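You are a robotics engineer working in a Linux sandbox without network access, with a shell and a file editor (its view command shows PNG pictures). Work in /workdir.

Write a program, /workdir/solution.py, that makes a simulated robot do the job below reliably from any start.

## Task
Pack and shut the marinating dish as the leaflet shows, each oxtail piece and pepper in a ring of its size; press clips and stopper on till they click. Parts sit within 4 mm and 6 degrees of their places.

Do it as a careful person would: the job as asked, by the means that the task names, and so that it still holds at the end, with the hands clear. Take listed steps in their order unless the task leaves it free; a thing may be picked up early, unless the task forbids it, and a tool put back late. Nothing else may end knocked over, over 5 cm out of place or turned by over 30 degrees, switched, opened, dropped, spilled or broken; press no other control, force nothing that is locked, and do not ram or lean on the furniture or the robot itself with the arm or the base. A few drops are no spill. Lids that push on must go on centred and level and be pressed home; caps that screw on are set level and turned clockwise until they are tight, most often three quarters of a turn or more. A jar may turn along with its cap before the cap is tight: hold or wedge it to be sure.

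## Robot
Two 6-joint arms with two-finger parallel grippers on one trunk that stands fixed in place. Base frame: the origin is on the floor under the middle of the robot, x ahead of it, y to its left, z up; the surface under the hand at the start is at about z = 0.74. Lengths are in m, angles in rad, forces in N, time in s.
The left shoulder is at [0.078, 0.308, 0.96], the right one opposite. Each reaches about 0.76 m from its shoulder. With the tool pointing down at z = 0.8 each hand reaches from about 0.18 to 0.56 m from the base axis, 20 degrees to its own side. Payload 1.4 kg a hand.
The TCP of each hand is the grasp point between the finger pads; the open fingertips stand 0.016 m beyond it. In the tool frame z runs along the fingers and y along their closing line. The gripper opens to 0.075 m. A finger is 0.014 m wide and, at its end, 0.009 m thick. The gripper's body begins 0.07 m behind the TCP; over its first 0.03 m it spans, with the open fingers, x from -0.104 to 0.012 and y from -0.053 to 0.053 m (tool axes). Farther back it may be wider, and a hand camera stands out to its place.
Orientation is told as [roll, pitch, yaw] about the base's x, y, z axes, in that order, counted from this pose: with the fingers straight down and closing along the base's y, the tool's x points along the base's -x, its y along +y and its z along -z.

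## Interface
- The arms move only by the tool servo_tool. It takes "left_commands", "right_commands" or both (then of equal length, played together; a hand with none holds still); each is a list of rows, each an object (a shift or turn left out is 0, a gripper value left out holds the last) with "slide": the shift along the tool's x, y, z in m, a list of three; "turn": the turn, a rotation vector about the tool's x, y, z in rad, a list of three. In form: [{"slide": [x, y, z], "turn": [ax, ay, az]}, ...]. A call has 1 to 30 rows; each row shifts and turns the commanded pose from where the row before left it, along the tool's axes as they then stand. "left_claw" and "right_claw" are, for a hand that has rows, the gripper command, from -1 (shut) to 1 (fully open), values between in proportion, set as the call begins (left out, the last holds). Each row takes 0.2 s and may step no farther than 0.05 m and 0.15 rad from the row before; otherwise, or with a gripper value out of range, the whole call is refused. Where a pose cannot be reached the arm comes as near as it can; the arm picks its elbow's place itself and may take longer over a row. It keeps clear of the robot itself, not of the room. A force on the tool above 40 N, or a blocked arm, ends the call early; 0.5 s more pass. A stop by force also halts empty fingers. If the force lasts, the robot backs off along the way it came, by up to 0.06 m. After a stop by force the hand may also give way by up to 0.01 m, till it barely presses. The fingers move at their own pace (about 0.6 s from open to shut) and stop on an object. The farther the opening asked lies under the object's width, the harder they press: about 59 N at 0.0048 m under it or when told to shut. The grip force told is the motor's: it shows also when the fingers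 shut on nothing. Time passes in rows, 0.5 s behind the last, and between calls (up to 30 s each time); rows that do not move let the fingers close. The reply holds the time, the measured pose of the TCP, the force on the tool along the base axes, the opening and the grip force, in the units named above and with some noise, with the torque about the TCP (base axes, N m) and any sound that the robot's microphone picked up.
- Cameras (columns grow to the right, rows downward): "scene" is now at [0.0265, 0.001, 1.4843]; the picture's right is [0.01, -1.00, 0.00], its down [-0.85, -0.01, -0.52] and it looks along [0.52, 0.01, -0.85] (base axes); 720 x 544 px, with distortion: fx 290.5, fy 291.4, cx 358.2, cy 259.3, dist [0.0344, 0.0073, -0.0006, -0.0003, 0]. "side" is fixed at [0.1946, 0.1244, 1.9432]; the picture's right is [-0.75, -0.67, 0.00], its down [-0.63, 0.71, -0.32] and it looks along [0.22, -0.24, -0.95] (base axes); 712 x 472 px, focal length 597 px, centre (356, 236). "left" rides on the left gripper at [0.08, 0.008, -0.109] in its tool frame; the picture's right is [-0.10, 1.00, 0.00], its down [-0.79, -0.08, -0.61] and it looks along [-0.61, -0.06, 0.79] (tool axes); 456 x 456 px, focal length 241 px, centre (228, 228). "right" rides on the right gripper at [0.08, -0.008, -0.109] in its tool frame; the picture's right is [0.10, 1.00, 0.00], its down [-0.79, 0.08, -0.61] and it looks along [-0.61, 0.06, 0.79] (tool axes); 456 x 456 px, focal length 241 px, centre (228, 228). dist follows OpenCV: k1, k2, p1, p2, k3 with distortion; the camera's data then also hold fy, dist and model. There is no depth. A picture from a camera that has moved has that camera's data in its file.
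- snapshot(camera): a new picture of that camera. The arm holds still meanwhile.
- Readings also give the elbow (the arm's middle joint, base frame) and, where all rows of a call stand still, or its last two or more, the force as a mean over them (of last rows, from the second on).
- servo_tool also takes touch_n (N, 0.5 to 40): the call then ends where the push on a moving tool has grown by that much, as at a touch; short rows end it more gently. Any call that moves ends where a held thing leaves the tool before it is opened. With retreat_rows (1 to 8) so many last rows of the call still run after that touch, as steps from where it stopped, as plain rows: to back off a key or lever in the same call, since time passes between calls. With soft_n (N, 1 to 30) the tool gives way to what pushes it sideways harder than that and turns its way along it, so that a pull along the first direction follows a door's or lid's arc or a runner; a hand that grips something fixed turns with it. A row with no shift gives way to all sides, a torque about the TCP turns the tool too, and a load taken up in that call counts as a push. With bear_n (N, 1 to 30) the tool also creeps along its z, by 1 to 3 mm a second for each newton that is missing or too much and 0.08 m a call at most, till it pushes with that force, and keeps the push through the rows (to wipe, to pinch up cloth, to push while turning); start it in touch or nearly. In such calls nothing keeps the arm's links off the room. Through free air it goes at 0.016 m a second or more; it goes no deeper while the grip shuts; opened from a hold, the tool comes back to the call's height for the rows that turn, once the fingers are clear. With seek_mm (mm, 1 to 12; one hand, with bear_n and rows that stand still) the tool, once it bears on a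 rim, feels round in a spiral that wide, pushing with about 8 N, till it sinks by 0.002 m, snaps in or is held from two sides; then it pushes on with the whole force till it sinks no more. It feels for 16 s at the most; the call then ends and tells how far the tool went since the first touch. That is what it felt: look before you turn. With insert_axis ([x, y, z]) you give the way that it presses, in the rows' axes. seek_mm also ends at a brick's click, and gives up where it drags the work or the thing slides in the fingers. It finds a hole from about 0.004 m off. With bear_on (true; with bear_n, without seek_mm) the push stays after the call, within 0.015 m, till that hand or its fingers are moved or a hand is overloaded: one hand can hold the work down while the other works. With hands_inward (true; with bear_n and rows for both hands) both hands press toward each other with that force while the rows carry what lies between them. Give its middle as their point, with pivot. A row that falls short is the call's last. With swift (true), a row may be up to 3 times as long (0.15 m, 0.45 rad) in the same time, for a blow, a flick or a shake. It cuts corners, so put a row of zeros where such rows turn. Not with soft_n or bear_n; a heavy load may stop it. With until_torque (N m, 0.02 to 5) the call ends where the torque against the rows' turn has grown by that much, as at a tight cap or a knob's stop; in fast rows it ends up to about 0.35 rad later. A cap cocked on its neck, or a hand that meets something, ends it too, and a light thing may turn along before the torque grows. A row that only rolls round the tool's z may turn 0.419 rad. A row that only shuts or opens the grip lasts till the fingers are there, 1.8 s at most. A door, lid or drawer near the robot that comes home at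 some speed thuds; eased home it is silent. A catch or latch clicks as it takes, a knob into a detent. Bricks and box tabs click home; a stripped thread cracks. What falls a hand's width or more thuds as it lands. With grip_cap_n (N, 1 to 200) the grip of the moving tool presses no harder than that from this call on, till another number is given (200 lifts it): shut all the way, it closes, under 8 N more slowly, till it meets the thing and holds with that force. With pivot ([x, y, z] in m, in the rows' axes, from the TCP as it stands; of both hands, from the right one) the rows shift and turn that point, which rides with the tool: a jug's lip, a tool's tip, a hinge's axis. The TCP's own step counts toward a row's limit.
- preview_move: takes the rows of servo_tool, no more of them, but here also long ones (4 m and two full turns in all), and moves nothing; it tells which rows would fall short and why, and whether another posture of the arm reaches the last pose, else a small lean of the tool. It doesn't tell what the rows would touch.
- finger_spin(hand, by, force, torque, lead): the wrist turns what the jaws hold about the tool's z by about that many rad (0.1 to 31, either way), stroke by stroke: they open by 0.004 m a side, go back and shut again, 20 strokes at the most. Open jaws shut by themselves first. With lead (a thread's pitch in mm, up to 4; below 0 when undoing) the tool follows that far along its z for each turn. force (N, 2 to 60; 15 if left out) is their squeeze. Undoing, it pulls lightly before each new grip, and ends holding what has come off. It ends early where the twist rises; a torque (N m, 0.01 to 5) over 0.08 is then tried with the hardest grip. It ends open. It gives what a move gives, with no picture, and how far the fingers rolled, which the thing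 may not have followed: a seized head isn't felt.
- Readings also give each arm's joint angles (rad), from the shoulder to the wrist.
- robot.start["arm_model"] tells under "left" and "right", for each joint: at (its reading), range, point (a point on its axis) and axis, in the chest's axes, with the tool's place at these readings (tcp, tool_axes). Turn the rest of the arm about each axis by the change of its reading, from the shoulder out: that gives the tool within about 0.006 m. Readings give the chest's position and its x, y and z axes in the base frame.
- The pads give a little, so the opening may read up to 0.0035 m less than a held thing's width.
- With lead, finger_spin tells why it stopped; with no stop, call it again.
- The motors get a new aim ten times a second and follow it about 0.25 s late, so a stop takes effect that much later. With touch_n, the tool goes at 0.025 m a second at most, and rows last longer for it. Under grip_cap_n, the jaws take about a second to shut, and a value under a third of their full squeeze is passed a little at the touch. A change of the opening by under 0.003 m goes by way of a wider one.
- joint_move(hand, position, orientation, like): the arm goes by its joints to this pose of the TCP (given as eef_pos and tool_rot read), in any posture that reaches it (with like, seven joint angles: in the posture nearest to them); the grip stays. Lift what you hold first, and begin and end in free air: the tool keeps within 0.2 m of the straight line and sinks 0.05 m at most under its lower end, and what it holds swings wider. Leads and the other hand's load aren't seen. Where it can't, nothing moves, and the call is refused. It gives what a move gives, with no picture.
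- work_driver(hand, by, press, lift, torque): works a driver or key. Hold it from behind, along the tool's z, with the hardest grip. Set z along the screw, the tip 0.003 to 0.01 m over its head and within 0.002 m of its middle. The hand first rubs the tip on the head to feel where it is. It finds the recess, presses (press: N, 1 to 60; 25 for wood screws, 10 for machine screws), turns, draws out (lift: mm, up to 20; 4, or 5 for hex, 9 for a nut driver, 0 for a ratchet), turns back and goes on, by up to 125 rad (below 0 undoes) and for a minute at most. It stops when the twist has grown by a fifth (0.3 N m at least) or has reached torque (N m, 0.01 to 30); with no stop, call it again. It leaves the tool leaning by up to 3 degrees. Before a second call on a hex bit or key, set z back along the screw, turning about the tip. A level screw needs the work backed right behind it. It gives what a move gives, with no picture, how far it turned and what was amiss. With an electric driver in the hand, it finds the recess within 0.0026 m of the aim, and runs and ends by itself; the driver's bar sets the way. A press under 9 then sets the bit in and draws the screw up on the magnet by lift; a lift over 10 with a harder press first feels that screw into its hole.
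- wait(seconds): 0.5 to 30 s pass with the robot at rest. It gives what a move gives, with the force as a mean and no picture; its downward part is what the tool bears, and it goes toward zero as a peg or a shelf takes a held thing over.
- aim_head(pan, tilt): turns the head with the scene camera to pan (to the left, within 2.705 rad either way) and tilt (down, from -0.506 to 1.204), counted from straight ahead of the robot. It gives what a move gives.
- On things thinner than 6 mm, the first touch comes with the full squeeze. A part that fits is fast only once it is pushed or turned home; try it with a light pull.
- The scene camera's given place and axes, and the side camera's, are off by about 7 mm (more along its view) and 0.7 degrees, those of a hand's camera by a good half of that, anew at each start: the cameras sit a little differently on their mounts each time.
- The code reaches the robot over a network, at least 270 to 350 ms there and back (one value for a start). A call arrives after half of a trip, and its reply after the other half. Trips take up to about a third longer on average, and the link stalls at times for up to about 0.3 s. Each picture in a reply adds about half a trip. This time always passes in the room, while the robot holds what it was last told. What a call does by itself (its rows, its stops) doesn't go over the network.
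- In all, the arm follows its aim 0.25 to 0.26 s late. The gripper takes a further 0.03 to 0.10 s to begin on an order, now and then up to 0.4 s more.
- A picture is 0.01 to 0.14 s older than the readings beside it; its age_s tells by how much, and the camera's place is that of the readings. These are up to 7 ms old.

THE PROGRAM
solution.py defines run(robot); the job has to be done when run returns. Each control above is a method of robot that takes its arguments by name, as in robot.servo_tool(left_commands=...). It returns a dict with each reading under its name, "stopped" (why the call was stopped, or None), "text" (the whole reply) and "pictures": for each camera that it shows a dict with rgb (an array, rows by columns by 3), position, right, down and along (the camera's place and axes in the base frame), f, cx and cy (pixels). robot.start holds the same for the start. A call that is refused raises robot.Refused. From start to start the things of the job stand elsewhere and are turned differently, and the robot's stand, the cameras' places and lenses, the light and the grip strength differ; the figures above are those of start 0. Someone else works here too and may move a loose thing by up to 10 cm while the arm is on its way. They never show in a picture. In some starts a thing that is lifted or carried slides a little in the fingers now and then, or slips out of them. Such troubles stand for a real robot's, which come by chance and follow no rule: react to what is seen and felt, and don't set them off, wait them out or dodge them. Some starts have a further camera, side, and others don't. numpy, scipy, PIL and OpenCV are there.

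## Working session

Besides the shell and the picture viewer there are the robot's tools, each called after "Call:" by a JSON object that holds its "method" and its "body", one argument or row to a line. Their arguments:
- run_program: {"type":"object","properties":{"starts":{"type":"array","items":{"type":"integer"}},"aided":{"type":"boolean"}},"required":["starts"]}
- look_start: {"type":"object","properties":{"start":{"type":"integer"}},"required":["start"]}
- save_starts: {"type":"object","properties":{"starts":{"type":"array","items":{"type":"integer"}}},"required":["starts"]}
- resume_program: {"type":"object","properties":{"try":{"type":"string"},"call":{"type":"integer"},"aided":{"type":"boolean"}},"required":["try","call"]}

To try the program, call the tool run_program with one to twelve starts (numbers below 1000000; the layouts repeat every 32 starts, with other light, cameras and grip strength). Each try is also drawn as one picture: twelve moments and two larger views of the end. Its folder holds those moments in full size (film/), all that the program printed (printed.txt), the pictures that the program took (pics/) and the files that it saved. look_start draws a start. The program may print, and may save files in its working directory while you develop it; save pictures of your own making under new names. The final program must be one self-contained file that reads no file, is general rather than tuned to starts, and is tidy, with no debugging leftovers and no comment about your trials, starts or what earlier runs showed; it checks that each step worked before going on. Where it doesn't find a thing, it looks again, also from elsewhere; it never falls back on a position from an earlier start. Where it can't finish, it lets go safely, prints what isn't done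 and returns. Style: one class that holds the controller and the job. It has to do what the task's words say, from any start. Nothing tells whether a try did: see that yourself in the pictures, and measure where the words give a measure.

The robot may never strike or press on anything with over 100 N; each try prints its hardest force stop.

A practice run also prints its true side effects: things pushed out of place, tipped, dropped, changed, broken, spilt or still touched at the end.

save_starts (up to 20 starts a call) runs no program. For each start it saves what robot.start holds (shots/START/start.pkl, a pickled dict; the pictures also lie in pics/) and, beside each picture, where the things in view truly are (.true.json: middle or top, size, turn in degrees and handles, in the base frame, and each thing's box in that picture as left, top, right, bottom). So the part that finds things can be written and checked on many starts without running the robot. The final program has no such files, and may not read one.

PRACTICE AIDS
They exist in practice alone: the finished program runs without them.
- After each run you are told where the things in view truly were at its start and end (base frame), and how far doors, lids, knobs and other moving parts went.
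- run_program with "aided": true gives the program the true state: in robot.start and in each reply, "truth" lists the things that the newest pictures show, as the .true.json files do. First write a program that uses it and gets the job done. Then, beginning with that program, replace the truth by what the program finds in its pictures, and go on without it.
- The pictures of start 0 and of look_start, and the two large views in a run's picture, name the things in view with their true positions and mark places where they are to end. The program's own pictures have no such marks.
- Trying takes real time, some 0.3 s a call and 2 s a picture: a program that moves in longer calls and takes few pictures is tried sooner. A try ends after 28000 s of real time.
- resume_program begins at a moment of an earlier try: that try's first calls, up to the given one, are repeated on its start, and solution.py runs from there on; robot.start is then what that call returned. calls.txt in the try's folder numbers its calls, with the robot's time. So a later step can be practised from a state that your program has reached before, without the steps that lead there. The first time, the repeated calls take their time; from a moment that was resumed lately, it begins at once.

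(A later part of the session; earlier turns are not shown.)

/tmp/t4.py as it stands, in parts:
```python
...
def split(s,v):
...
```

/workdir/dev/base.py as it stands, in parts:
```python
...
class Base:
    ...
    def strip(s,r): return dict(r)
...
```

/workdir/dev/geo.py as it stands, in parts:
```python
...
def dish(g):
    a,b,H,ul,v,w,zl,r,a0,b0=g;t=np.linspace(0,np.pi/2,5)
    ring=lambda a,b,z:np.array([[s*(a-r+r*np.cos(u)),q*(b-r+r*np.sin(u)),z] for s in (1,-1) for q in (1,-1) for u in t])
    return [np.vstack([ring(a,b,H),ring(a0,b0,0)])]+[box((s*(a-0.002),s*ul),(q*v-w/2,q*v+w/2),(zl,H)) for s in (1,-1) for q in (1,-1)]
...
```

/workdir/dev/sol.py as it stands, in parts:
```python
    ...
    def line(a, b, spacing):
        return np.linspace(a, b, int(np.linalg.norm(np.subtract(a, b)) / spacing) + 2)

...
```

Call:
{"method": "run_program", "body": {
  "starts": [1000,1001,1002,1003,1005,1006,1007,1008,1009,1010,1011]
}}

```text
start 1000: the program ran to its end; ended at 2095 s after 827 calls; force stops 0; side effects: none; picture: runs/051_start1000/film.png
truly, at the start (base frame, m): marinating dish middle [0.433, -0.197, 0.77], turned -83.0 degrees; marinating rack middle [0.599, 0.1, 0.761], turned -90.0 degrees; large curried oxtail piece middle [0.468, 0.097, 0.761], turned 13.0 degrees; large curried oxtail piece middle [0.393, 0.284, 0.757], turned 160.0 degrees; large curried oxtail piece middle [0.386, 0.025, 0.761], turned 64.0 degrees; large curried oxtail piece middle [0.386, 0.175, 0.761], turned 131.0 degrees; small curried oxtail piece middle [0.382, 0.101, 0.761], turned -70.0 degrees; small curried oxtail piece middle [0.454, 0.024, 0.761], turned -3.0 degrees; scotch bonnet pepper middle [0.586, -0.067, 0.756],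 turned 141.0 degrees; scotch bonnet pepper middle [0.631, -0.17, 0.756], turned -41.0 degrees; marinating lid middle [0.643, -0.538, 0.757], turned 180.0 degrees; lid clip middle [0.473, -0.41, 0.751], turned -41.0 degrees; lid clip middle [0.568, -0.252, 0.751], turned -81.0 degrees; lid clip middle [0.563, -0.324, 0.751], turned 2.0 degrees; lid clip middle [0.671, -0.321, 0.751], turned -171.0 degrees; vent stopper middle [0.66, -0.07, 0.752], turned -159.0 degrees
truly, at the end (base frame, m): marinating dish middle [0.434, -0.197, 0.77], turned -83.0 degrees; marinating rack middle [0.433, -0.197, 0.767], turned -83.0 degrees; large curried oxtail piece middle [0.479, -0.268, 0.77], turned -168.0 degrees; large curried oxtail piece middle [0.387, -0.126, 0.77], turned -94.0 degrees; large curried oxtail piece middle [0.405, -0.279, 0.77], turned -20.0 degrees; large curried oxtail piece middle [0.462, -0.117, 0.77], turned 35.0 degrees; small curried oxtail piece middle [0.39, -0.202, 0.77], turned -73.0 degrees; small curried oxtail piece middle [0.478, -0.191, 0.77], turned 21.0 degrees; scotch bonnet pepper middle [0.428, -0.159, 0.769], turned -128.0 degrees; scotch bonnet pepper middle [0.439, -0.234, 0.769], turned -107.0 degrees; marinating lid middle [0.433, -0.196, 0.81], turned -83.0 degrees; lid clip middle [0.413, -0.339, 0.799], turned -83.0 degrees; lid clip middle [0.488, -0.33, 0.799], turned -83.0 degrees; lid clip middle [0.379, -0.063, 0.799], turned 97.0 degrees; lid clip middle [0.455, -0.054, 0.799], turned -83.0 degrees; vent stopper middle [0.433, -0.196, 0.828], turned -117.0 degrees
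Setback: the left camera cannot make out the rack
The dish is packed and shut.

start 1001: the program ran to its end; ended at 1385 s after 552 calls; force stops 0; side effects: none; picture: runs/051_start1001/film.png
truly, at the start (base frame, m): marinating dish middle [0.375, -0.069, 0.77], turned -94.0 degrees; marinating rack middle [0.556, 0.326, 0.761], turned -75.0 degrees; large curried oxtail piece middle [0.337, 0.309, 0.761], turned -100.0 degrees; large curried oxtail piece middle [0.381, 0.237, 0.761], turned -3.0 degrees; large curried oxtail piece middle [0.314, 0.162, 0.761], turned 64.0 degrees; large curried oxtail piece middle [0.375, 0.432, 0.757], turned -126.0 degrees; small curried oxtail piece middle [0.269, 0.44, 0.757], turned -162.0 degrees; small curried oxtail piece middle [0.381, 0.162, 0.761], turned -3.0 degrees; scotch bonnet pepper middle [0.596, -0.048, 0.756], turned -72.0 degrees; scotch bonnet pepper middle [0.573, 0.135, 0.756], turned -151.0 degrees; marinating lid middle [0.453, -0.333, 0.757], turned 1.0 degrees; lid clip middle [0.507, -0.059, 0.751], turned 47.0 degrees; lid clip middle [0.494, 0.139, 0.751], turned 21.0 degrees; lid clip middle [0.517, -0.184, 0.751], turned -171.0 degrees; lid clip middle [0.563, -0.132, 0.751], turned -131.0 degrees; vent stopper middle [0.587, -0.189, 0.752], turned -149.0 degrees
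truly, at the end (base frame, m): marinating dish middle [0.375, -0.069, 0.77], turned -94.0 degrees; marinating rack middle [0.377, -0.068, 0.767], turned 86.0 degrees; large curried oxtail piece middle [0.419, 0.006, 0.77], turned 135.0 degrees; large curried oxtail piece middle [0.334, -0.142, 0.77], turned 167.0 degrees; large curried oxtail piece middle [0.408, -0.146, 0.77], turned 51.0 degrees; large curried oxtail piece middle [0.343, 0.01, 0.77], turned -100.0 degrees; small curried oxtail piece middle [0.333, -0.065, 0.77], turned 158.0 degrees; small curried oxtail piece middle [0.42, -0.071, 0.77], turned 20.0 degrees; scotch bonnet pepper middle [0.376, -0.103, 0.769], turned -131.0 degrees; scotch bonnet pepper middle [0.381, -0.031, 0.769], turned -2.0 degrees; marinating lid middle [0.375, -0.069, 0.81], turned -94.0 degrees; lid clip middle [0.404, -0.21, 0.799], turned -94.0 degrees; lid clip middle [0.422, 0.068, 0.799], turned -93.0 degrees; lid clip middle [0.328, -0.205, 0.799], turned 86.0 degrees; lid clip middle [0.346, 0.073, 0.799], turned -94.0 degrees; vent stopper middle [0.375, -0.069, 0.828], turned 80.0 degrees
Setback: the fingers have not got the small oxtail
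The dish is packed and shut.

start 1002: the program ran to its end; ended at 1531 s after 602 calls; force stops 0; side effects: none; picture: runs/051_start1002/film.png
truly, at the start (base frame, m): marinating dish middle [0.405, -0.25, 0.77], turned -90.0 degrees; marinating rack middle [0.67, 0.1, 0.761], turned -153.0 degrees; large curried oxtail piece middle [0.42, 0.05, 0.761], turned 15.0 degrees; large curried oxtail piece middle [0.456, 0.247, 0.757], turned -14.0 degrees; large curried oxtail piece middle [0.336, -0.025, 0.761], turned 64.0 degrees; large curried oxtail piece middle [0.336, 0.125, 0.761], turned 131.0 degrees; small curried oxtail piece middle [0.332, 0.051, 0.761], turned -70.0 degrees; small curried oxtail piece middle [0.28, -0.161, 0.757], turned -165.0 degrees; scotch bonnet pepper middle [0.539, -0.091, 0.756], turned 25.0 degrees; scotch bonnet pepper middle [0.602, -0.055, 0.756], turned 65.0 degrees; marinating lid middle [0.464, -0.628, 0.757], turned 121.0 degrees; lid clip middle [0.596, -0.39, 0.751], turned -11.0 degrees; lid clip middle [0.545, -0.187, 0.751], turned 47.0 degrees; lid clip middle [0.6, -0.21, 0.751], turned -103.0 degrees; lid clip middle [0.533, -0.408, 0.751], turned -74.0 degrees; vent stopper middle [0.568, -0.306, 0.752], turned -144.0 degrees
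truly, at the end (base frame, m): marinating dish middle [0.406, -0.25, 0.77], turned -90.0 degrees; marinating rack middle [0.407, -0.25, 0.767], turned -90.0 degrees; large curried oxtail piece middle [0.368, -0.327, 0.77], turned 112.0 degrees; large curried oxtail piece middle [0.444, -0.175, 0.77], turned -145.0 degrees; large curried oxtail piece middle [0.369, -0.174, 0.77], turned -117.0 degrees; large curried oxtail piece middle [0.443, -0.326, 0.77], turned -161.0 degrees; small curried oxtail piece middle [0.45, -0.25, 0.77], turned -65.0 degrees; small curried oxtail piece middle [0.363, -0.251, 0.77], turned 59.0 degrees; scotch bonnet pepper middle [0.408, -0.287, 0.769], turned -19.0 degrees; scotch bonnet pepper middle [0.406, -0.215, 0.769], turned -2.0 degrees; marinating lid middle [0.406, -0.249, 0.81], turned 90.0 degrees; lid clip middle [0.444, -0.111, 0.799], turned 90.0 degrees; lid clip middle [0.444, -0.389, 0.799], turned -90.0 degrees; lid clip middle [0.368, -0.111, 0.799], turned 90.0 degrees; lid clip middle [0.368, -0.389, 0.799], turned -89.0 degrees; vent stopper middle [0.406, -0.249, 0.828], turned 34.0 degrees
The dish is packed and shut.

start 1003: the program ran to its end; ended at 1413 s after 550 calls; force stops 0; side effects: none; picture: runs/051_start1003/film.png
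truly, at the start (base frame, m): marinating dish middle [0.355, -0.1, 0.77], turned -90.0 degrees; marinating rack middle [0.526, 0.239, 0.761], turned -92.0 degrees; large curried oxtail piece middle [0.361, 0.276, 0.761], turned -69.0 degrees; large curried oxtail piece middle [0.373, 0.405, 0.757], turned 177.0 degrees; large curried oxtail piece middle [0.287, 0.14, 0.761], turned 105.0 degrees; large curried oxtail piece middle [0.289, 0.23, 0.761], turned -1.0 degrees; small curried oxtail piece middle [0.218, 0.013, 0.757], turned 164.0 degrees; small curried oxtail piece middle [0.364, 0.126, 0.761], turned -2.0 degrees; scotch bonnet pepper middle [0.539, 0.034, 0.756], turned -65.0 degrees; scotch bonnet pepper middle [0.507, -0.069, 0.756], turned 67.0 degrees; marinating lid middle [0.396, -0.476, 0.757], turned -98.0 degrees; lid clip middle [0.514, -0.215, 0.751], turned -179.0 degrees; lid clip middle [0.487, -0.158, 0.751], turned -92.0 degrees; lid clip middle [0.566, -0.197, 0.751], turned 146.0 degrees; lid clip middle [0.41, -0.28, 0.751], turned 98.0 degrees; vent stopper middle [0.544, -0.148, 0.752], turned 170.0 degrees
truly, at the end (base frame, m): marinating dish middle [0.355, -0.1, 0.77], turned -90.0 degrees; marinating rack middle [0.356, -0.1, 0.767], turned -90.0 degrees; large curried oxtail piece middle [0.392, -0.025, 0.77], turned 135.0 degrees; large curried oxtail piece middle [0.318, -0.177, 0.77], turned -70.0 degrees; large curried oxtail piece middle [0.394, -0.177, 0.77], turned 64.0 degrees; large curried oxtail piece middle [0.316, -0.024, 0.77], turned 56.0 degrees; small curried oxtail piece middle [0.401, -0.099, 0.77], turned -18.0 degrees; small curried oxtail piece middle [0.312, -0.102, 0.77], turned 50.0 degrees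; scotch bonnet pepper middle [0.356, -0.066, 0.769], turned -108.0 degrees; scotch bonnet pepper middle [0.355, -0.137, 0.769], turned 105.0 degrees; marinating lid middle [0.355, -0.1, 0.81], turned 90.0 degrees; lid clip middle [0.317, 0.039, 0.799], turned -91.0 degrees; lid clip middle [0.393, -0.239, 0.799], turned -91.0 degrees; lid clip middle [0.393, 0.039, 0.799], turned 90.0 degrees; lid clip middle [0.317, -0.239, 0.799], turned 90.0 degrees; vent stopper middle [0.355, -0.1, 0.828], turned 163.0 degrees
The dish is packed and shut.

start 1005: the program ran to its end; ended at 1626 s after 650 calls; force stops 0; side effects: none; picture: runs/051_start1005/film.png
truly, at the start (base frame, m): marinating dish middle [0.354, -0.221, 0.77], turned -91.0 degrees; marinating rack middle [0.507, 0.127, 0.761], turned -91.0 degrees; large curried oxtail piece middle [0.298, 0.285, 0.757], turned -85.0 degrees; large curried oxtail piece middle [0.354, 0.082, 0.761], turned -1.0 degrees; large curried oxtail piece middle [0.289, 0.005, 0.761], turned 66.0 degrees; large curried oxtail piece middle [0.339, 0.158, 0.761], turned -85.0 degrees; small curried oxtail piece middle [0.423, 0.29, 0.757], turned 159.0 degrees; small curried oxtail piece middle [0.357, 0.006, 0.761], turned -1.0 degrees; scotch bonnet pepper middle [0.491, -0.236, 0.756], turned -56.0 degrees; scotch bonnet pepper middle [0.504, -0.064, 0.756], turned -133.0 degrees; marinating lid middle [0.339, -0.573, 0.757], turned 9.0 degrees; lid clip middle [0.563, -0.201, 0.751], turned -9.0 degrees; lid clip middle [0.439, -0.423, 0.751], turned 16.0 degrees; lid clip middle [0.237, -0.121, 0.751], turned -15.0 degrees; lid clip middle [0.529, -0.385, 0.751], turned 148.0 degrees;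 vent stopper middle [0.557, -0.105, 0.752], turned 165.0 degrees
truly, at the end (base frame, m): marinating dish middle [0.379, -0.213, 0.77], turned -92.0 degrees; marinating rack middle [0.378, -0.213, 0.767], turned 88.0 degrees; large curried oxtail piece middle [0.418, -0.14, 0.77], turned 32.0 degrees; large curried oxtail piece middle [0.412, -0.29, 0.77], turned 17.0 degrees; large curried oxtail piece middle [0.341, -0.135, 0.77], turned 62.0 degrees; large curried oxtail piece middle [0.335, -0.289, 0.77], turned 124.0 degrees; small curried oxtail piece middle [0.334, -0.211, 0.77], turned 79.0 degrees; small curried oxtail piece middle [0.423, -0.214, 0.77], turned 29.0 degrees; scotch bonnet pepper middle [0.379, -0.178, 0.769], turned 75.0 degrees; scotch bonnet pepper middle [0.378, -0.25, 0.769], turned -129.0 degrees; marinating lid middle [0.378, -0.213, 0.81], turned -92.0 degrees; lid clip middle [0.413, -0.353, 0.799], turned -93.0 degrees; lid clip middle [0.345, -0.073, 0.799], turned 88.0 degrees; lid clip middle [0.421, -0.075, 0.799], turned -92.0 degrees; lid clip middle [0.337, -0.351, 0.799], turned 88.0 degrees; vent stopper middle [0.378, -0.213, 0.828], turned -26.0 degrees
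Setback: the pepper is not where it was seen
The dish is packed and shut.

start 1006: the program ran to its end; ended at 1242 s after 504 calls; force stops 0; side effects: none; picture: runs/051_start1006/film.png
truly, at the start (base frame, m): marinating dish middle [0.339, -0.223, 0.77], turned -84.0 degrees; marinating rack middle [0.579, 0.173, 0.761], turned 76.0 degrees; large curried oxtail piece middle [0.33, 0.273, 0.757], turned -169.0 degrees; large curried oxtail piece middle [0.374, 0.08, 0.761], turned -12.0 degrees; large curried oxtail piece middle [0.296, 0.017, 0.761], turned 55.0 degrees; large curried oxtail piece middle [0.32, 0.166, 0.761], turned 122.0 degrees; small curried oxtail piece middle [0.304, 0.093, 0.761], turned -79.0 degrees; small curried oxtail piece middle [0.362, 0.006, 0.761], turned -12.0 degrees; scotch bonnet pepper middle [0.486, -0.038, 0.756], turned 37.0 degrees; scotch bonnet pepper middle [0.553, -0.148, 0.756], turned -168.0 degrees; marinating lid middle [0.377, -0.556, 0.757], turned 154.0 degrees; lid clip middle [0.501, -0.244, 0.751], turned -113.0 degrees; lid clip middle [0.547, -0.297, 0.751], turned -81.0 degrees; lid clip middle [0.526, -0.198, 0.751], turned 90.0 degrees; lid clip middle [0.484, -0.315, 0.751], turned -54.0 degrees; vent stopper middle [0.538, -0.353, 0.752], turned -117.0 degrees
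truly, at the end (base frame, m): marinating dish middle [0.339, -0.223, 0.77], turned -84.0 degrees; marinating rack middle [0.339, -0.223, 0.767], turned 96.0 degrees; large curried oxtail piece middle [0.292, -0.152, 0.77], turned 103.0 degrees; large curried oxtail piece middle [0.384, -0.293, 0.77], turned -166.0 degrees; large curried oxtail piece middle [0.368, -0.143, 0.77], turned 39.0 degrees; large curried oxtail piece middle [0.308, -0.303, 0.77], turned 145.0 degrees; small curried oxtail piece middle [0.296, -0.227, 0.77], turned -72.0 degrees; small curried oxtail piece middle [0.382, -0.217, 0.77], turned 37.0 degrees; scotch bonnet pepper middle [0.344, -0.258, 0.769], turned -149.0 degrees; scotch bonnet pepper middle [0.337, -0.187, 0.769], turned 165.0 degrees; marinating lid middle [0.339, -0.223, 0.81], turned 96.0 degrees; lid clip middle [0.362, -0.081, 0.799], turned -84.0 degrees; lid clip middle [0.315, -0.365, 0.799], turned -84.0 degrees; lid clip middle [0.287, -0.089, 0.799], turned 96.0 degrees; lid clip middle [0.391, -0.357, 0.799], turned -84.0 degrees; vent stopper middle [0.339, -0.223, 0.828], turned -107.0 degrees
The dish is packed and shut.

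start 1007: the program ran to its end; ended at 2154 s after 816 calls; force stops 0; side effects: none; picture: runs/051_start1007/film.png
truly, at the start (base frame, m): marinating dish middle [0.465, -0.14, 0.77], turned -90.0 degrees; marinating rack middle [0.597, 0.159, 0.761], turned -89.0 degrees; large curried oxtail piece middle [0.44, 0.225, 0.761], turned -71.0 degrees; large curried oxtail piece middle [0.439, 0.15, 0.761], turned -4.0 degrees; large curried oxtail piece middle [0.371, 0.076, 0.761], turned 63.0 degrees; large curried oxtail piece middle [0.373, 0.226, 0.761], turned 130.0 degrees; small curried oxtail piece middle [0.431, 0.338, 0.757], turned -56.0 degrees; small curried oxtail piece middle [0.439, 0.074, 0.761], turned -4.0 degrees; scotch bonnet pepper middle [0.606, -0.01, 0.756], turned -174.0 degrees; scotch bonnet pepper middle [0.644, -0.143, 0.756], turned 125.0 degrees; marinating lid middle [0.498, -0.536, 0.757], turned -154.0 degrees; lid clip middle [0.63, -0.312, 0.751], turned -57.0 degrees; lid clip middle [0.559, -0.337, 0.751], turned 139.0 degrees; lid clip middle [0.333, -0.044, 0.751], turned 57.0 degrees; lid clip middle [0.645, -0.211, 0.751], turned -18.0 degrees; vent stopper middle [0.585, -0.242, 0.752], turned 104.0 degrees
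truly, at the end (base frame, m): marinating dish middle [0.466, -0.14, 0.77], turned -90.0 degrees; marinating rack middle [0.468, -0.14, 0.767], turned -90.0 degrees; large curried oxtail piece middle [0.428, -0.063, 0.77], turned 6.0 degrees; large curried oxtail piece middle [0.505, -0.064, 0.77], turned 110.0 degrees; large curried oxtail piece middle [0.429, -0.216, 0.77], turned -37.0 degrees; large curried oxtail piece middle [0.506, -0.216, 0.77], turned 1.0 degrees; small curried oxtail piece middle [0.51, -0.141, 0.77], turned 173.0 degrees; small curried oxtail piece middle [0.424, -0.141, 0.77], turned -55.0 degrees; scotch bonnet pepper middle [0.465, -0.177, 0.769], turned -135.0 degrees; scotch bonnet pepper middle [0.468, -0.105, 0.769], turned 2.0 degrees; marinating lid middle [0.467, -0.14, 0.81], turned 90.0 degrees; lid clip middle [0.504, -0.279, 0.799], turned 90.0 degrees; lid clip middle [0.428, -0.279, 0.799], turned 89.0 degrees; lid clip middle [0.428, -0.001, 0.799], turned 90.0 degrees; lid clip middle [0.504, -0.001, 0.799], turned -90.0 degrees; vent stopper middle [0.467, -0.14, 0.828], turned 151.0 degrees
The dish is packed and shut.

start 1008: the program ran to its end; ended at 1917 s after 766 calls; force stops 0; side effects: none; picture: runs/051_start1008/film.png
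truly, at the start (base frame, m): marinating dish middle [0.318, -0.092, 0.77], turned -86.0 degrees; marinating rack middle [0.581, 0.262, 0.761], turned 96.0 degrees; large curried oxtail piece middle [0.364, 0.281, 0.761], turned -79.0 degrees; large curried oxtail piece middle [0.353, 0.206, 0.761], turned -12.0 degrees; large curried oxtail piece middle [0.275, 0.143, 0.761], turned 55.0 degrees; large curried oxtail piece middle [0.298, 0.292, 0.761], turned 122.0 degrees; small curried oxtail piece middle [0.52, 0.05, 0.757], turned -87.0 degrees; small curried oxtail piece middle [0.341, 0.132, 0.761], turned -12.0 degrees; scotch bonnet pepper middle [0.506, -0.095, 0.756], turned -21.0 degrees; scotch bonnet pepper middle [0.462, -0.229, 0.756], turned 0.0 degrees; marinating lid middle [0.408, -0.402, 0.757], turned -178.0 degrees; lid clip middle [0.45, -0.106, 0.751], turned -143.0 degrees; lid clip middle [0.456, 0.028, 0.751], turned -48.0 degrees; lid clip middle [0.54, 0.108, 0.751], turned -75.0 degrees; lid clip middle [0.484, -0.153, 0.751], turned 88.0 degrees; vent stopper middle [0.382, -0.286, 0.752], turned -154.0 degrees
truly, at the end (base frame, m): marinating dish middle [0.318, -0.092, 0.77], turned -86.0 degrees; marinating rack middle [0.32, -0.09, 0.767], turned 94.0 degrees; large curried oxtail piece middle [0.276, -0.018, 0.77], turned -124.0 degrees; large curried oxtail piece middle [0.286, -0.171, 0.77], turned -54.0 degrees; large curried oxtail piece middle [0.363, -0.164, 0.77], turned -119.0 degrees; large curried oxtail piece middle [0.353, -0.013, 0.77], turned -29.0 degrees; small curried oxtail piece middle [0.364, -0.088, 0.77], turned -55.0 degrees; small curried oxtail piece middle [0.275, -0.094, 0.77], turned -101.0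 degrees; scotch bonnet pepper middle [0.317, -0.052, 0.769], turned -17.0 degrees; scotch bonnet pepper middle [0.323, -0.126, 0.769], turned -127.0 degrees; marinating lid middle [0.319, -0.093, 0.81], turned 94.0 degrees; lid clip middle [0.366, -0.228, 0.799], turned 94.0 degrees; lid clip middle [0.29, -0.234, 0.799], turned -86.0 degrees; lid clip middle [0.347, 0.049, 0.799], turned -86.0 degrees; lid clip middle [0.271, 0.044, 0.799], turned 94.0 degrees; vent stopper middle [0.319, -0.093, 0.828], turned -127.0 degrees
Setback: the fingers have not got the small oxtail
The dish is packed and shut.

start 1009: the program ran to its end; ended at 2740 s after 1078 calls; force stops 0; side effects: none; picture: runs/051_start1009/film.png
truly, at the start (base frame, m): marinating dish middle [0.459, -0.173, 0.77], turned -89.0 degrees; marinating rack middle [0.629, 0.218, 0.761], turned 79.0 degrees; large curried oxtail piece middle [0.449, 0.198, 0.761], turned -71.0 degrees; large curried oxtail piece middle [0.448, 0.122, 0.761], turned -4.0 degrees; large curried oxtail piece middle [0.38, 0.049, 0.761], turned 63.0 degrees; large curried oxtail piece middle [0.413, 0.295, 0.757], turned 7.0 degrees; small curried oxtail piece middle [0.319, 0.182, 0.757], turned -16.0 degrees; small curried oxtail piece middle [0.447, 0.047, 0.761], turned -4.0 degrees; scotch bonnet pepper middle [0.594, -0.063, 0.756], turned -100.0 degrees; scotch bonnet pepper middle [0.605, -0.182, 0.756], turned 170.0 degrees; marinating lid middle [0.49, -0.49, 0.757], turned -167.0 degrees; lid clip middle [0.344, -0.116, 0.751], turned -6.0 degrees; lid clip middle [0.634, -0.255, 0.751], turned 121.0 degrees; lid clip middle [0.637, -0.325, 0.751], turned -81.0 degrees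; lid clip middle [0.575, -0.267, 0.751], turned 171.0 degrees; vent stopper middle [0.606, 0.01, 0.752], turned 72.0 degrees
truly, at the end (base frame, m): marinating dish middle [0.46, -0.172, 0.77], turned -89.0 degrees; marinating rack middle [0.462, -0.17, 0.767], turned 91.0 degrees; large curried oxtail piece middle [0.5, -0.096, 0.77], turned 178.0 degrees; large curried oxtail piece middle [0.5, -0.247, 0.77], turned 22.0 degrees; large curried oxtail piece middle [0.423, -0.248, 0.77], turned -48.0 degrees; large curried oxtail piece middle [0.422, -0.096, 0.77], turned -118.0 degrees; small curried oxtail piece middle [0.506, -0.171, 0.77], turned 91.0 degrees; small curried oxtail piece middle [0.417, -0.174, 0.77], turned -61.0 degrees; scotch bonnet pepper middle [0.463, -0.206, 0.769], turned -75.0 degrees; scotch bonnet pepper middle [0.46, -0.134, 0.769], turned -157.0 degrees; marinating lid middle [0.46, -0.172, 0.81], turned -89.0 degrees; lid clip middle [0.424, -0.312, 0.799], turned 91.0 degrees; lid clip middle [0.421, -0.034, 0.799], turned -89.0 degrees; lid clip middle [0.497, -0.033, 0.799], turned 92.0 degrees; lid clip middle [0.5, -0.311, 0.799], turned 91.0 degrees; vent stopper middle [0.46, -0.172, 0.828], turned -7.0 degrees
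Setback: the lid is not where it was put
Setback: the stopper does not go in
The dish is packed and shut.

start 1010: the program ran to its end; ended at 1528 s after 601 calls; force stops 0; side effects: none; picture: runs/051_start1010/film.png
truly, at the start (base frame, m): marinating dish middle [0.396, -0.207, 0.77], turned -94.0 degrees; marinating rack middle [0.615, 0.191, 0.761], turned 102.0 degrees; large curried oxtail piece middle [0.482, -0.006, 0.757], turned -95.0 degrees; large curried oxtail piece middle [0.398, 0.135, 0.761], turned 32.0 degrees; large curried oxtail piece middle [0.344, 0.023, 0.761], turned 64.0 degrees; large curried oxtail piece middle [0.336, 0.308, 0.757], turned 40.0 degrees; small curried oxtail piece middle [0.474, 0.281, 0.757], turned -10.0 degrees; small curried oxtail piece middle [0.412, 0.022, 0.761], turned -3.0 degrees; scotch bonnet pepper middle [0.572, -0.13, 0.756], turned -28.0 degrees; scotch bonnet pepper middle [0.567, -0.029, 0.756], turned 23.0 degrees; marinating lid middle [0.46, -0.49, 0.757], turned -1.0 degrees; lid clip middle [0.593, -0.265, 0.751], turned 161.0 degrees; lid clip middle [0.524, -0.188, 0.751], turned -179.0 degrees; lid clip middle [0.532, -0.303, 0.751], turned 134.0 degrees; lid clip middle [0.522, -0.36, 0.751], turned -20.0 degrees; vent stopper middle [0.522, -0.081, 0.752], turned -102.0 degrees
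truly, at the end (base frame, m): marinating dish middle [0.397, -0.206, 0.77], turned -94.0 degrees; marinating rack middle [0.397, -0.206, 0.767], turned 86.0 degrees; large curried oxtail piece middle [0.429, -0.285, 0.77], turned -136.0 degrees; large curried oxtail piece middle [0.353, -0.281, 0.77], turned 126.0 degrees; large curried oxtail piece middle [0.441, -0.132, 0.77], turned 29.0 degrees; large curried oxtail piece middle [0.364, -0.127, 0.77], turned -104.0 degrees; small curried oxtail piece middle [0.354, -0.203, 0.77], turned 77.0 degrees; small curried oxtail piece middle [0.442, -0.211, 0.77], turned 28.0 degrees; scotch bonnet pepper middle [0.394, -0.24, 0.769], turned 149.0 degrees; scotch bonnet pepper middle [0.399, -0.171, 0.769], turned -6.0 degrees; marinating lid middle [0.397, -0.206, 0.81], turned -94.0 degrees; lid clip middle [0.444, -0.07, 0.799], turned -94.0 degrees; lid clip middle [0.425, -0.348, 0.799], turned 86.0 degrees; lid clip middle [0.35, -0.343, 0.799], turned 86.0 degrees; lid clip middle [0.368, -0.065, 0.799], turned 86.0 degrees; vent stopper middle [0.397, -0.206, 0.828], turned -78.0 degrees
The dish is packed and shut.

start 1011: the program ran to its end; ended at 1269 s after 509 calls; force stops 0; side effects: none; picture: runs/051_start1011/film.png
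truly, at the start (base frame, m): marinating dish middle [0.313, -0.17, 0.77], turned -92.0 degrees; marinating rack middle [0.596, 0.209, 0.761], turned -168.0 degrees; large curried oxtail piece middle [0.274, 0.334, 0.757], turned 116.0 degrees; large curried oxtail piece middle [0.389, 0.211, 0.761], turned -176.0 degrees; large curried oxtail piece middle [0.276, 0.069, 0.761], turned 51.0 degrees; large curried oxtail piece middle [0.309, 0.216, 0.761], turned 118.0 degrees; small curried oxtail piece middle [0.289, 0.144, 0.761], turned -83.0 degrees; small curried oxtail piece middle [0.342, 0.053, 0.761], turned -16.0 degrees; scotch bonnet pepper middle [0.433, -0.064, 0.756], turned 179.0 degrees; scotch bonnet pepper middle [0.477, -0.003, 0.756], turned -41.0 degrees; marinating lid middle [0.436, -0.478, 0.757], turned -2.0 degrees; lid clip middle [0.491, -0.072, 0.751], turned -147.0 degrees; lid clip middle [0.505, -0.173, 0.751], turned 62.0 degrees; lid clip middle [0.473, -0.255, 0.751], turned -20.0 degrees; lid clip middle [0.516, -0.292, 0.751], turned -170.0 degrees; vent stopper middle [0.549, -0.024, 0.752], turned 151.0 degrees
truly, at the end (base frame, m): marinating dish middle [0.312, -0.17, 0.77], turned -92.0 degrees; marinating rack middle [0.312, -0.171, 0.767], turned 88.0 degrees; large curried oxtail piece middle [0.352, -0.096, 0.77], turned -41.0 degrees; large curried oxtail piece middle [0.346, -0.249, 0.77], turned 100.0 degrees; large curried oxtail piece middle [0.271, -0.246, 0.77], turned 129.0 degrees; large curried oxtail piece middle [0.277, -0.092, 0.77], turned 62.0 degrees; small curried oxtail piece middle [0.355, -0.172, 0.77], turned -81.0 degrees; small curried oxtail piece middle [0.267, -0.168, 0.77], turned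 -34.0 degrees; scotch bonnet pepper middle [0.312, -0.134, 0.769], turned -71.0 degrees; scotch bonnet pepper middle [0.312, -0.209, 0.769], turned -83.0 degrees; marinating lid middle [0.313, -0.17, 0.81], turned -92.0 degrees; lid clip middle [0.27, -0.308, 0.799], turned 88.0 degrees; lid clip middle [0.279, -0.03, 0.799], turned 88.0 degrees; lid clip middle [0.346, -0.31, 0.799], turned -93.0 degrees; lid clip middle [0.355, -0.032, 0.799], turned -92.0 degrees; vent stopper middle [0.313, -0.17, 0.828], turned -59.0 degrees
The dish is packed and shut.
```

```bash
cd /workdir; ls runs/051_start1008; ls runs/051_start1008/film | head -20; ls runs/051_start1008/pics | tail -3; cat runs/051_start1008/printed.txt
```

```text
calls.txt
film
film.png
pics
printed.txt
solution.py
00_0s.png
01_53s.png
02_114s.png
03_191s.png
04_288s.png
05_438s.png
06_666s.png
07_824s.png
08_1028s.png
09_1223s.png
10_1587s.png
11_1917s.png
821_right.png
824_right.json
824_right.png
Setback: the fingers have not got the small oxtail
The dish is packed and shut.
```

View /workdir/runs/051_start1009/film.png

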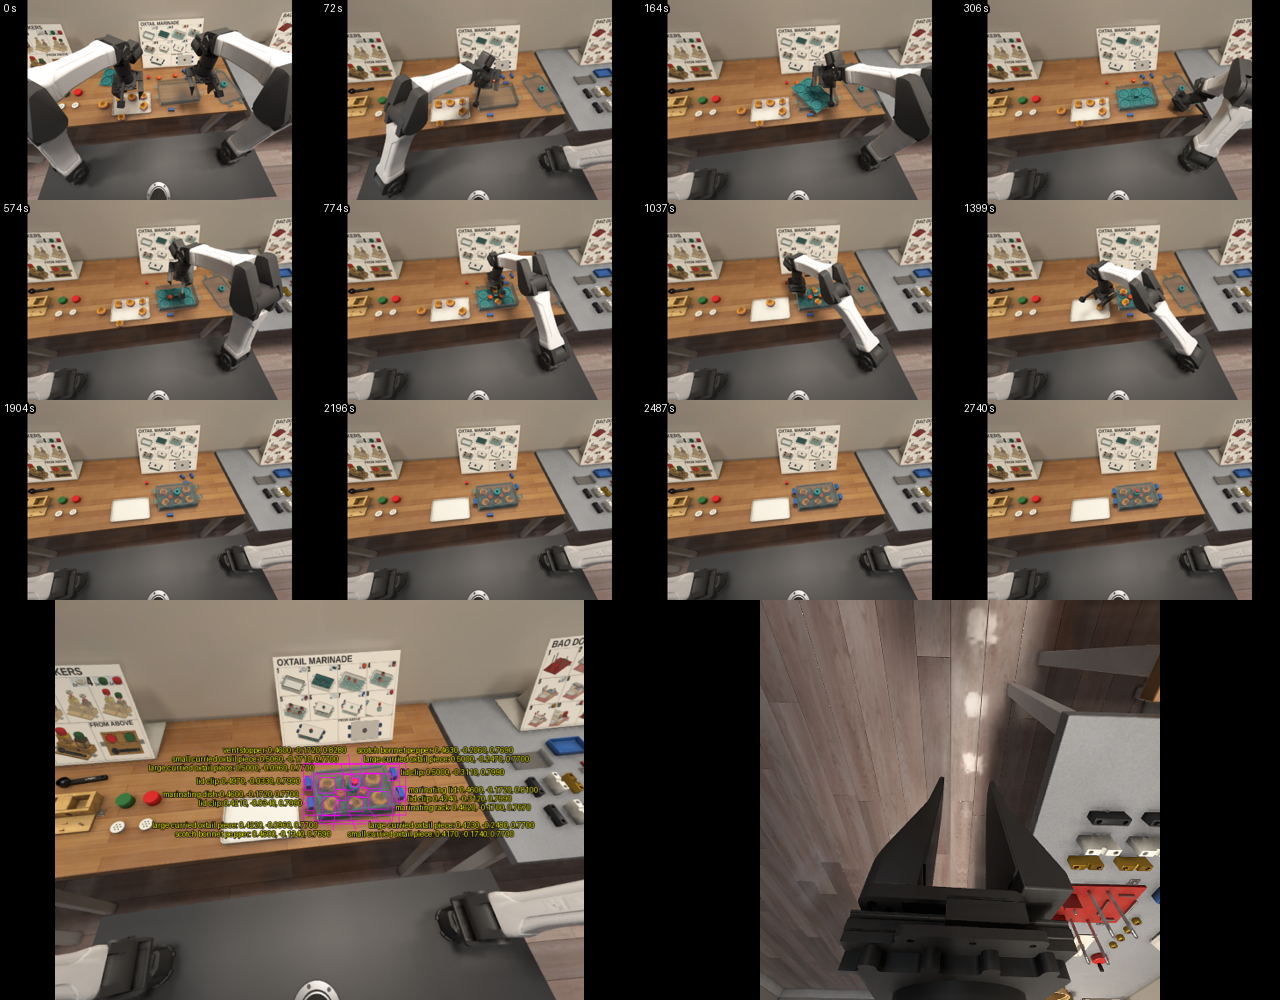

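```bash
mkdir -p /workdir/dev; cat > /workdir/dev/chk.py <<'E'
import numpy as np,sys
# start: dish(x y yaw) rack(x y yaw) 4 large, 2 small, 2 peppers, lid (x y), 4 clips, stopper  [mm]
def chk(line):
    n,*v=line.split();v=np.array(v,float);d,r=v[:3],v[3:6];p=v[6:].reshape(-1,2)
    def loc(o,q):
        a=np.radians(o[2]);return np.abs((q-o[:2])@np.array([[np.cos(a),-np.sin(a)],[np.sin(a),np.cos(a)]]))
    T=np.array([(76,38)]*4+[(0,44)]*2+[(36,0)]*2+[(0,0)]+[(139,38)]*4+[(0,0)])
    ed=np.linalg.norm(loc(d,p)-T,axis=1);er=np.linalg.norm(loc(r,p)-T,axis=1)
    print(n,'rack %.1f'%np.linalg.norm(r[:2]-d[:2]),'food/rack %.1f'%er[:8].max(),'food/dish %.1f'%ed[:8].max(),'lid %.1f clips %.1f stopper %.1f'%(ed[8],ed[9:13].max(),ed[13]))
for l in sys.stdin:
    if l.strip(): chk(l)
E
cd /workdir/dev; python chk.py <<'E'
1000 434 -197 -83 433 -197 -83 479 -268 387 -126 405 -279 462 -117 390 -202 478 -191 428 -159 439 -234 433 -196 413 -339 488 -330 379 -63 455 -54 433 -196
1001 375 -69 -94 377 -68 86 419 6 334 -142 408 -146 343 10 333 -65 420 -71 376 -103 381 -31 375 -69 404 -210 422 68 328 -205 346 73 375 -69
1002 406 -250 -90 407 -250 -90 368 -327 444 -175 369 -174 443 -326 450 -250 363 -251 408 -287 406 -215 406 -249 444 -111 444 -389 368 -111 368 -389 406 -249
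1003 355 -100 -90 356 -100 -90 392 -25 318 -177 394 -177 316 -24 401 -99 312 -102 356 -66 355 -137 355 -100 317 39 393 -239 393 39 317 -239 355 -100
1005 379 -213 -92 378 -213 88 418 -140 412 -290 341 -135 335 -289 334 -211 423 -214 379 -178 378 -250 378 -213 413 -353 345 -73 421 -75 337 -351 378 -213
1006 339 -223 -84 339 -223 96 292 -152 384 -293 368 -143 308 -303 296 -227 382 -217 344 -258 337 -187 339 -223 362 -81 315 -365 287 -89 391 -357 339 -223
1007 466 -140 -90 468 -140 -90 428 -63 505 -64 429 -216 506 -216 510 -141 424 -141 465 -177 468 -105 467 -140 504 -279 428 -279 428 -1 504 -1 467 -140
1008 318 -92 -86 320 -90 94 276 -18 286 -171 363 -164 353 -13 364 -88 275 -94 317 -52 323 -126 319 -93 366 -228 290 -234 347 49 271 44 319 -93
1009 460 -172 -89 462 -170 91 500 -96 500 -247 423 -248 422 -96 506 -171 417 -174 463 -206 460 -134 460 -172 424 -312 421 -34 497 -33 500 -311 460 -172
1010 397 -206 -94 397 -206 86 429 -285 353 -281 441 -132 364 -127 354 -203 442 -211 394 -240 399 -171 397 -206 444 -70 425 -348 350 -343 368 -65 397 -206
1011 312 -170 -92 312 -171 88 352 -96 346 -249 271 -246 277 -92 355 -172 267 -168 312 -134 312 -209 313 -170 270 -308 279 -30 346 -310 355 -32 313 -170
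E
```

```text
1000 rack 1.0 food/rack 2.3 food/dish 2.8 lid 1.4 clips 0.8 stopper 1.4
1001 rack 2.2 food/rack 1.8 food/dish 4.1 lid 0.0 clips 1.2 stopper 0.0
1002 rack 1.0 food/rack 2.0 food/dish 2.2 lid 1.0 clips 0.0 stopper 1.0
1003 rack 1.0 food/rack 2.2 food/dish 2.2 lid 0.0 clips 0.0 stopper 0.0
1005 rack 1.0 food/rack 2.7 food/dish 3.6 lid 1.0 clips 0.9 stopper 1.0
1006 rack 0.0 food/rack 1.8 food/dish 1.8 lid 0.0 clips 0.8 stopper 0.0
1007 rack 2.0 food/rack 3.2 food/dish 2.2 lid 1.0 clips 0.0 stopper 1.0
1008 rack 2.8 food/rack 2.9 food/dish 4.4 lid 1.4 clips 0.8 stopper 1.4
1009 rack 2.8 food/rack 3.4 food/dish 3.4 lid 0.0 clips 1.6 stopper 0.0
1010 rack 0.0 food/rack 2.2 food/dish 2.2 lid 0.0 clips 1.2 stopper 0.0
1011 rack 1.0 food/rack 2.4 food/dish 3.3 lid 1.0 clips 0.9 stopper 1.0
```

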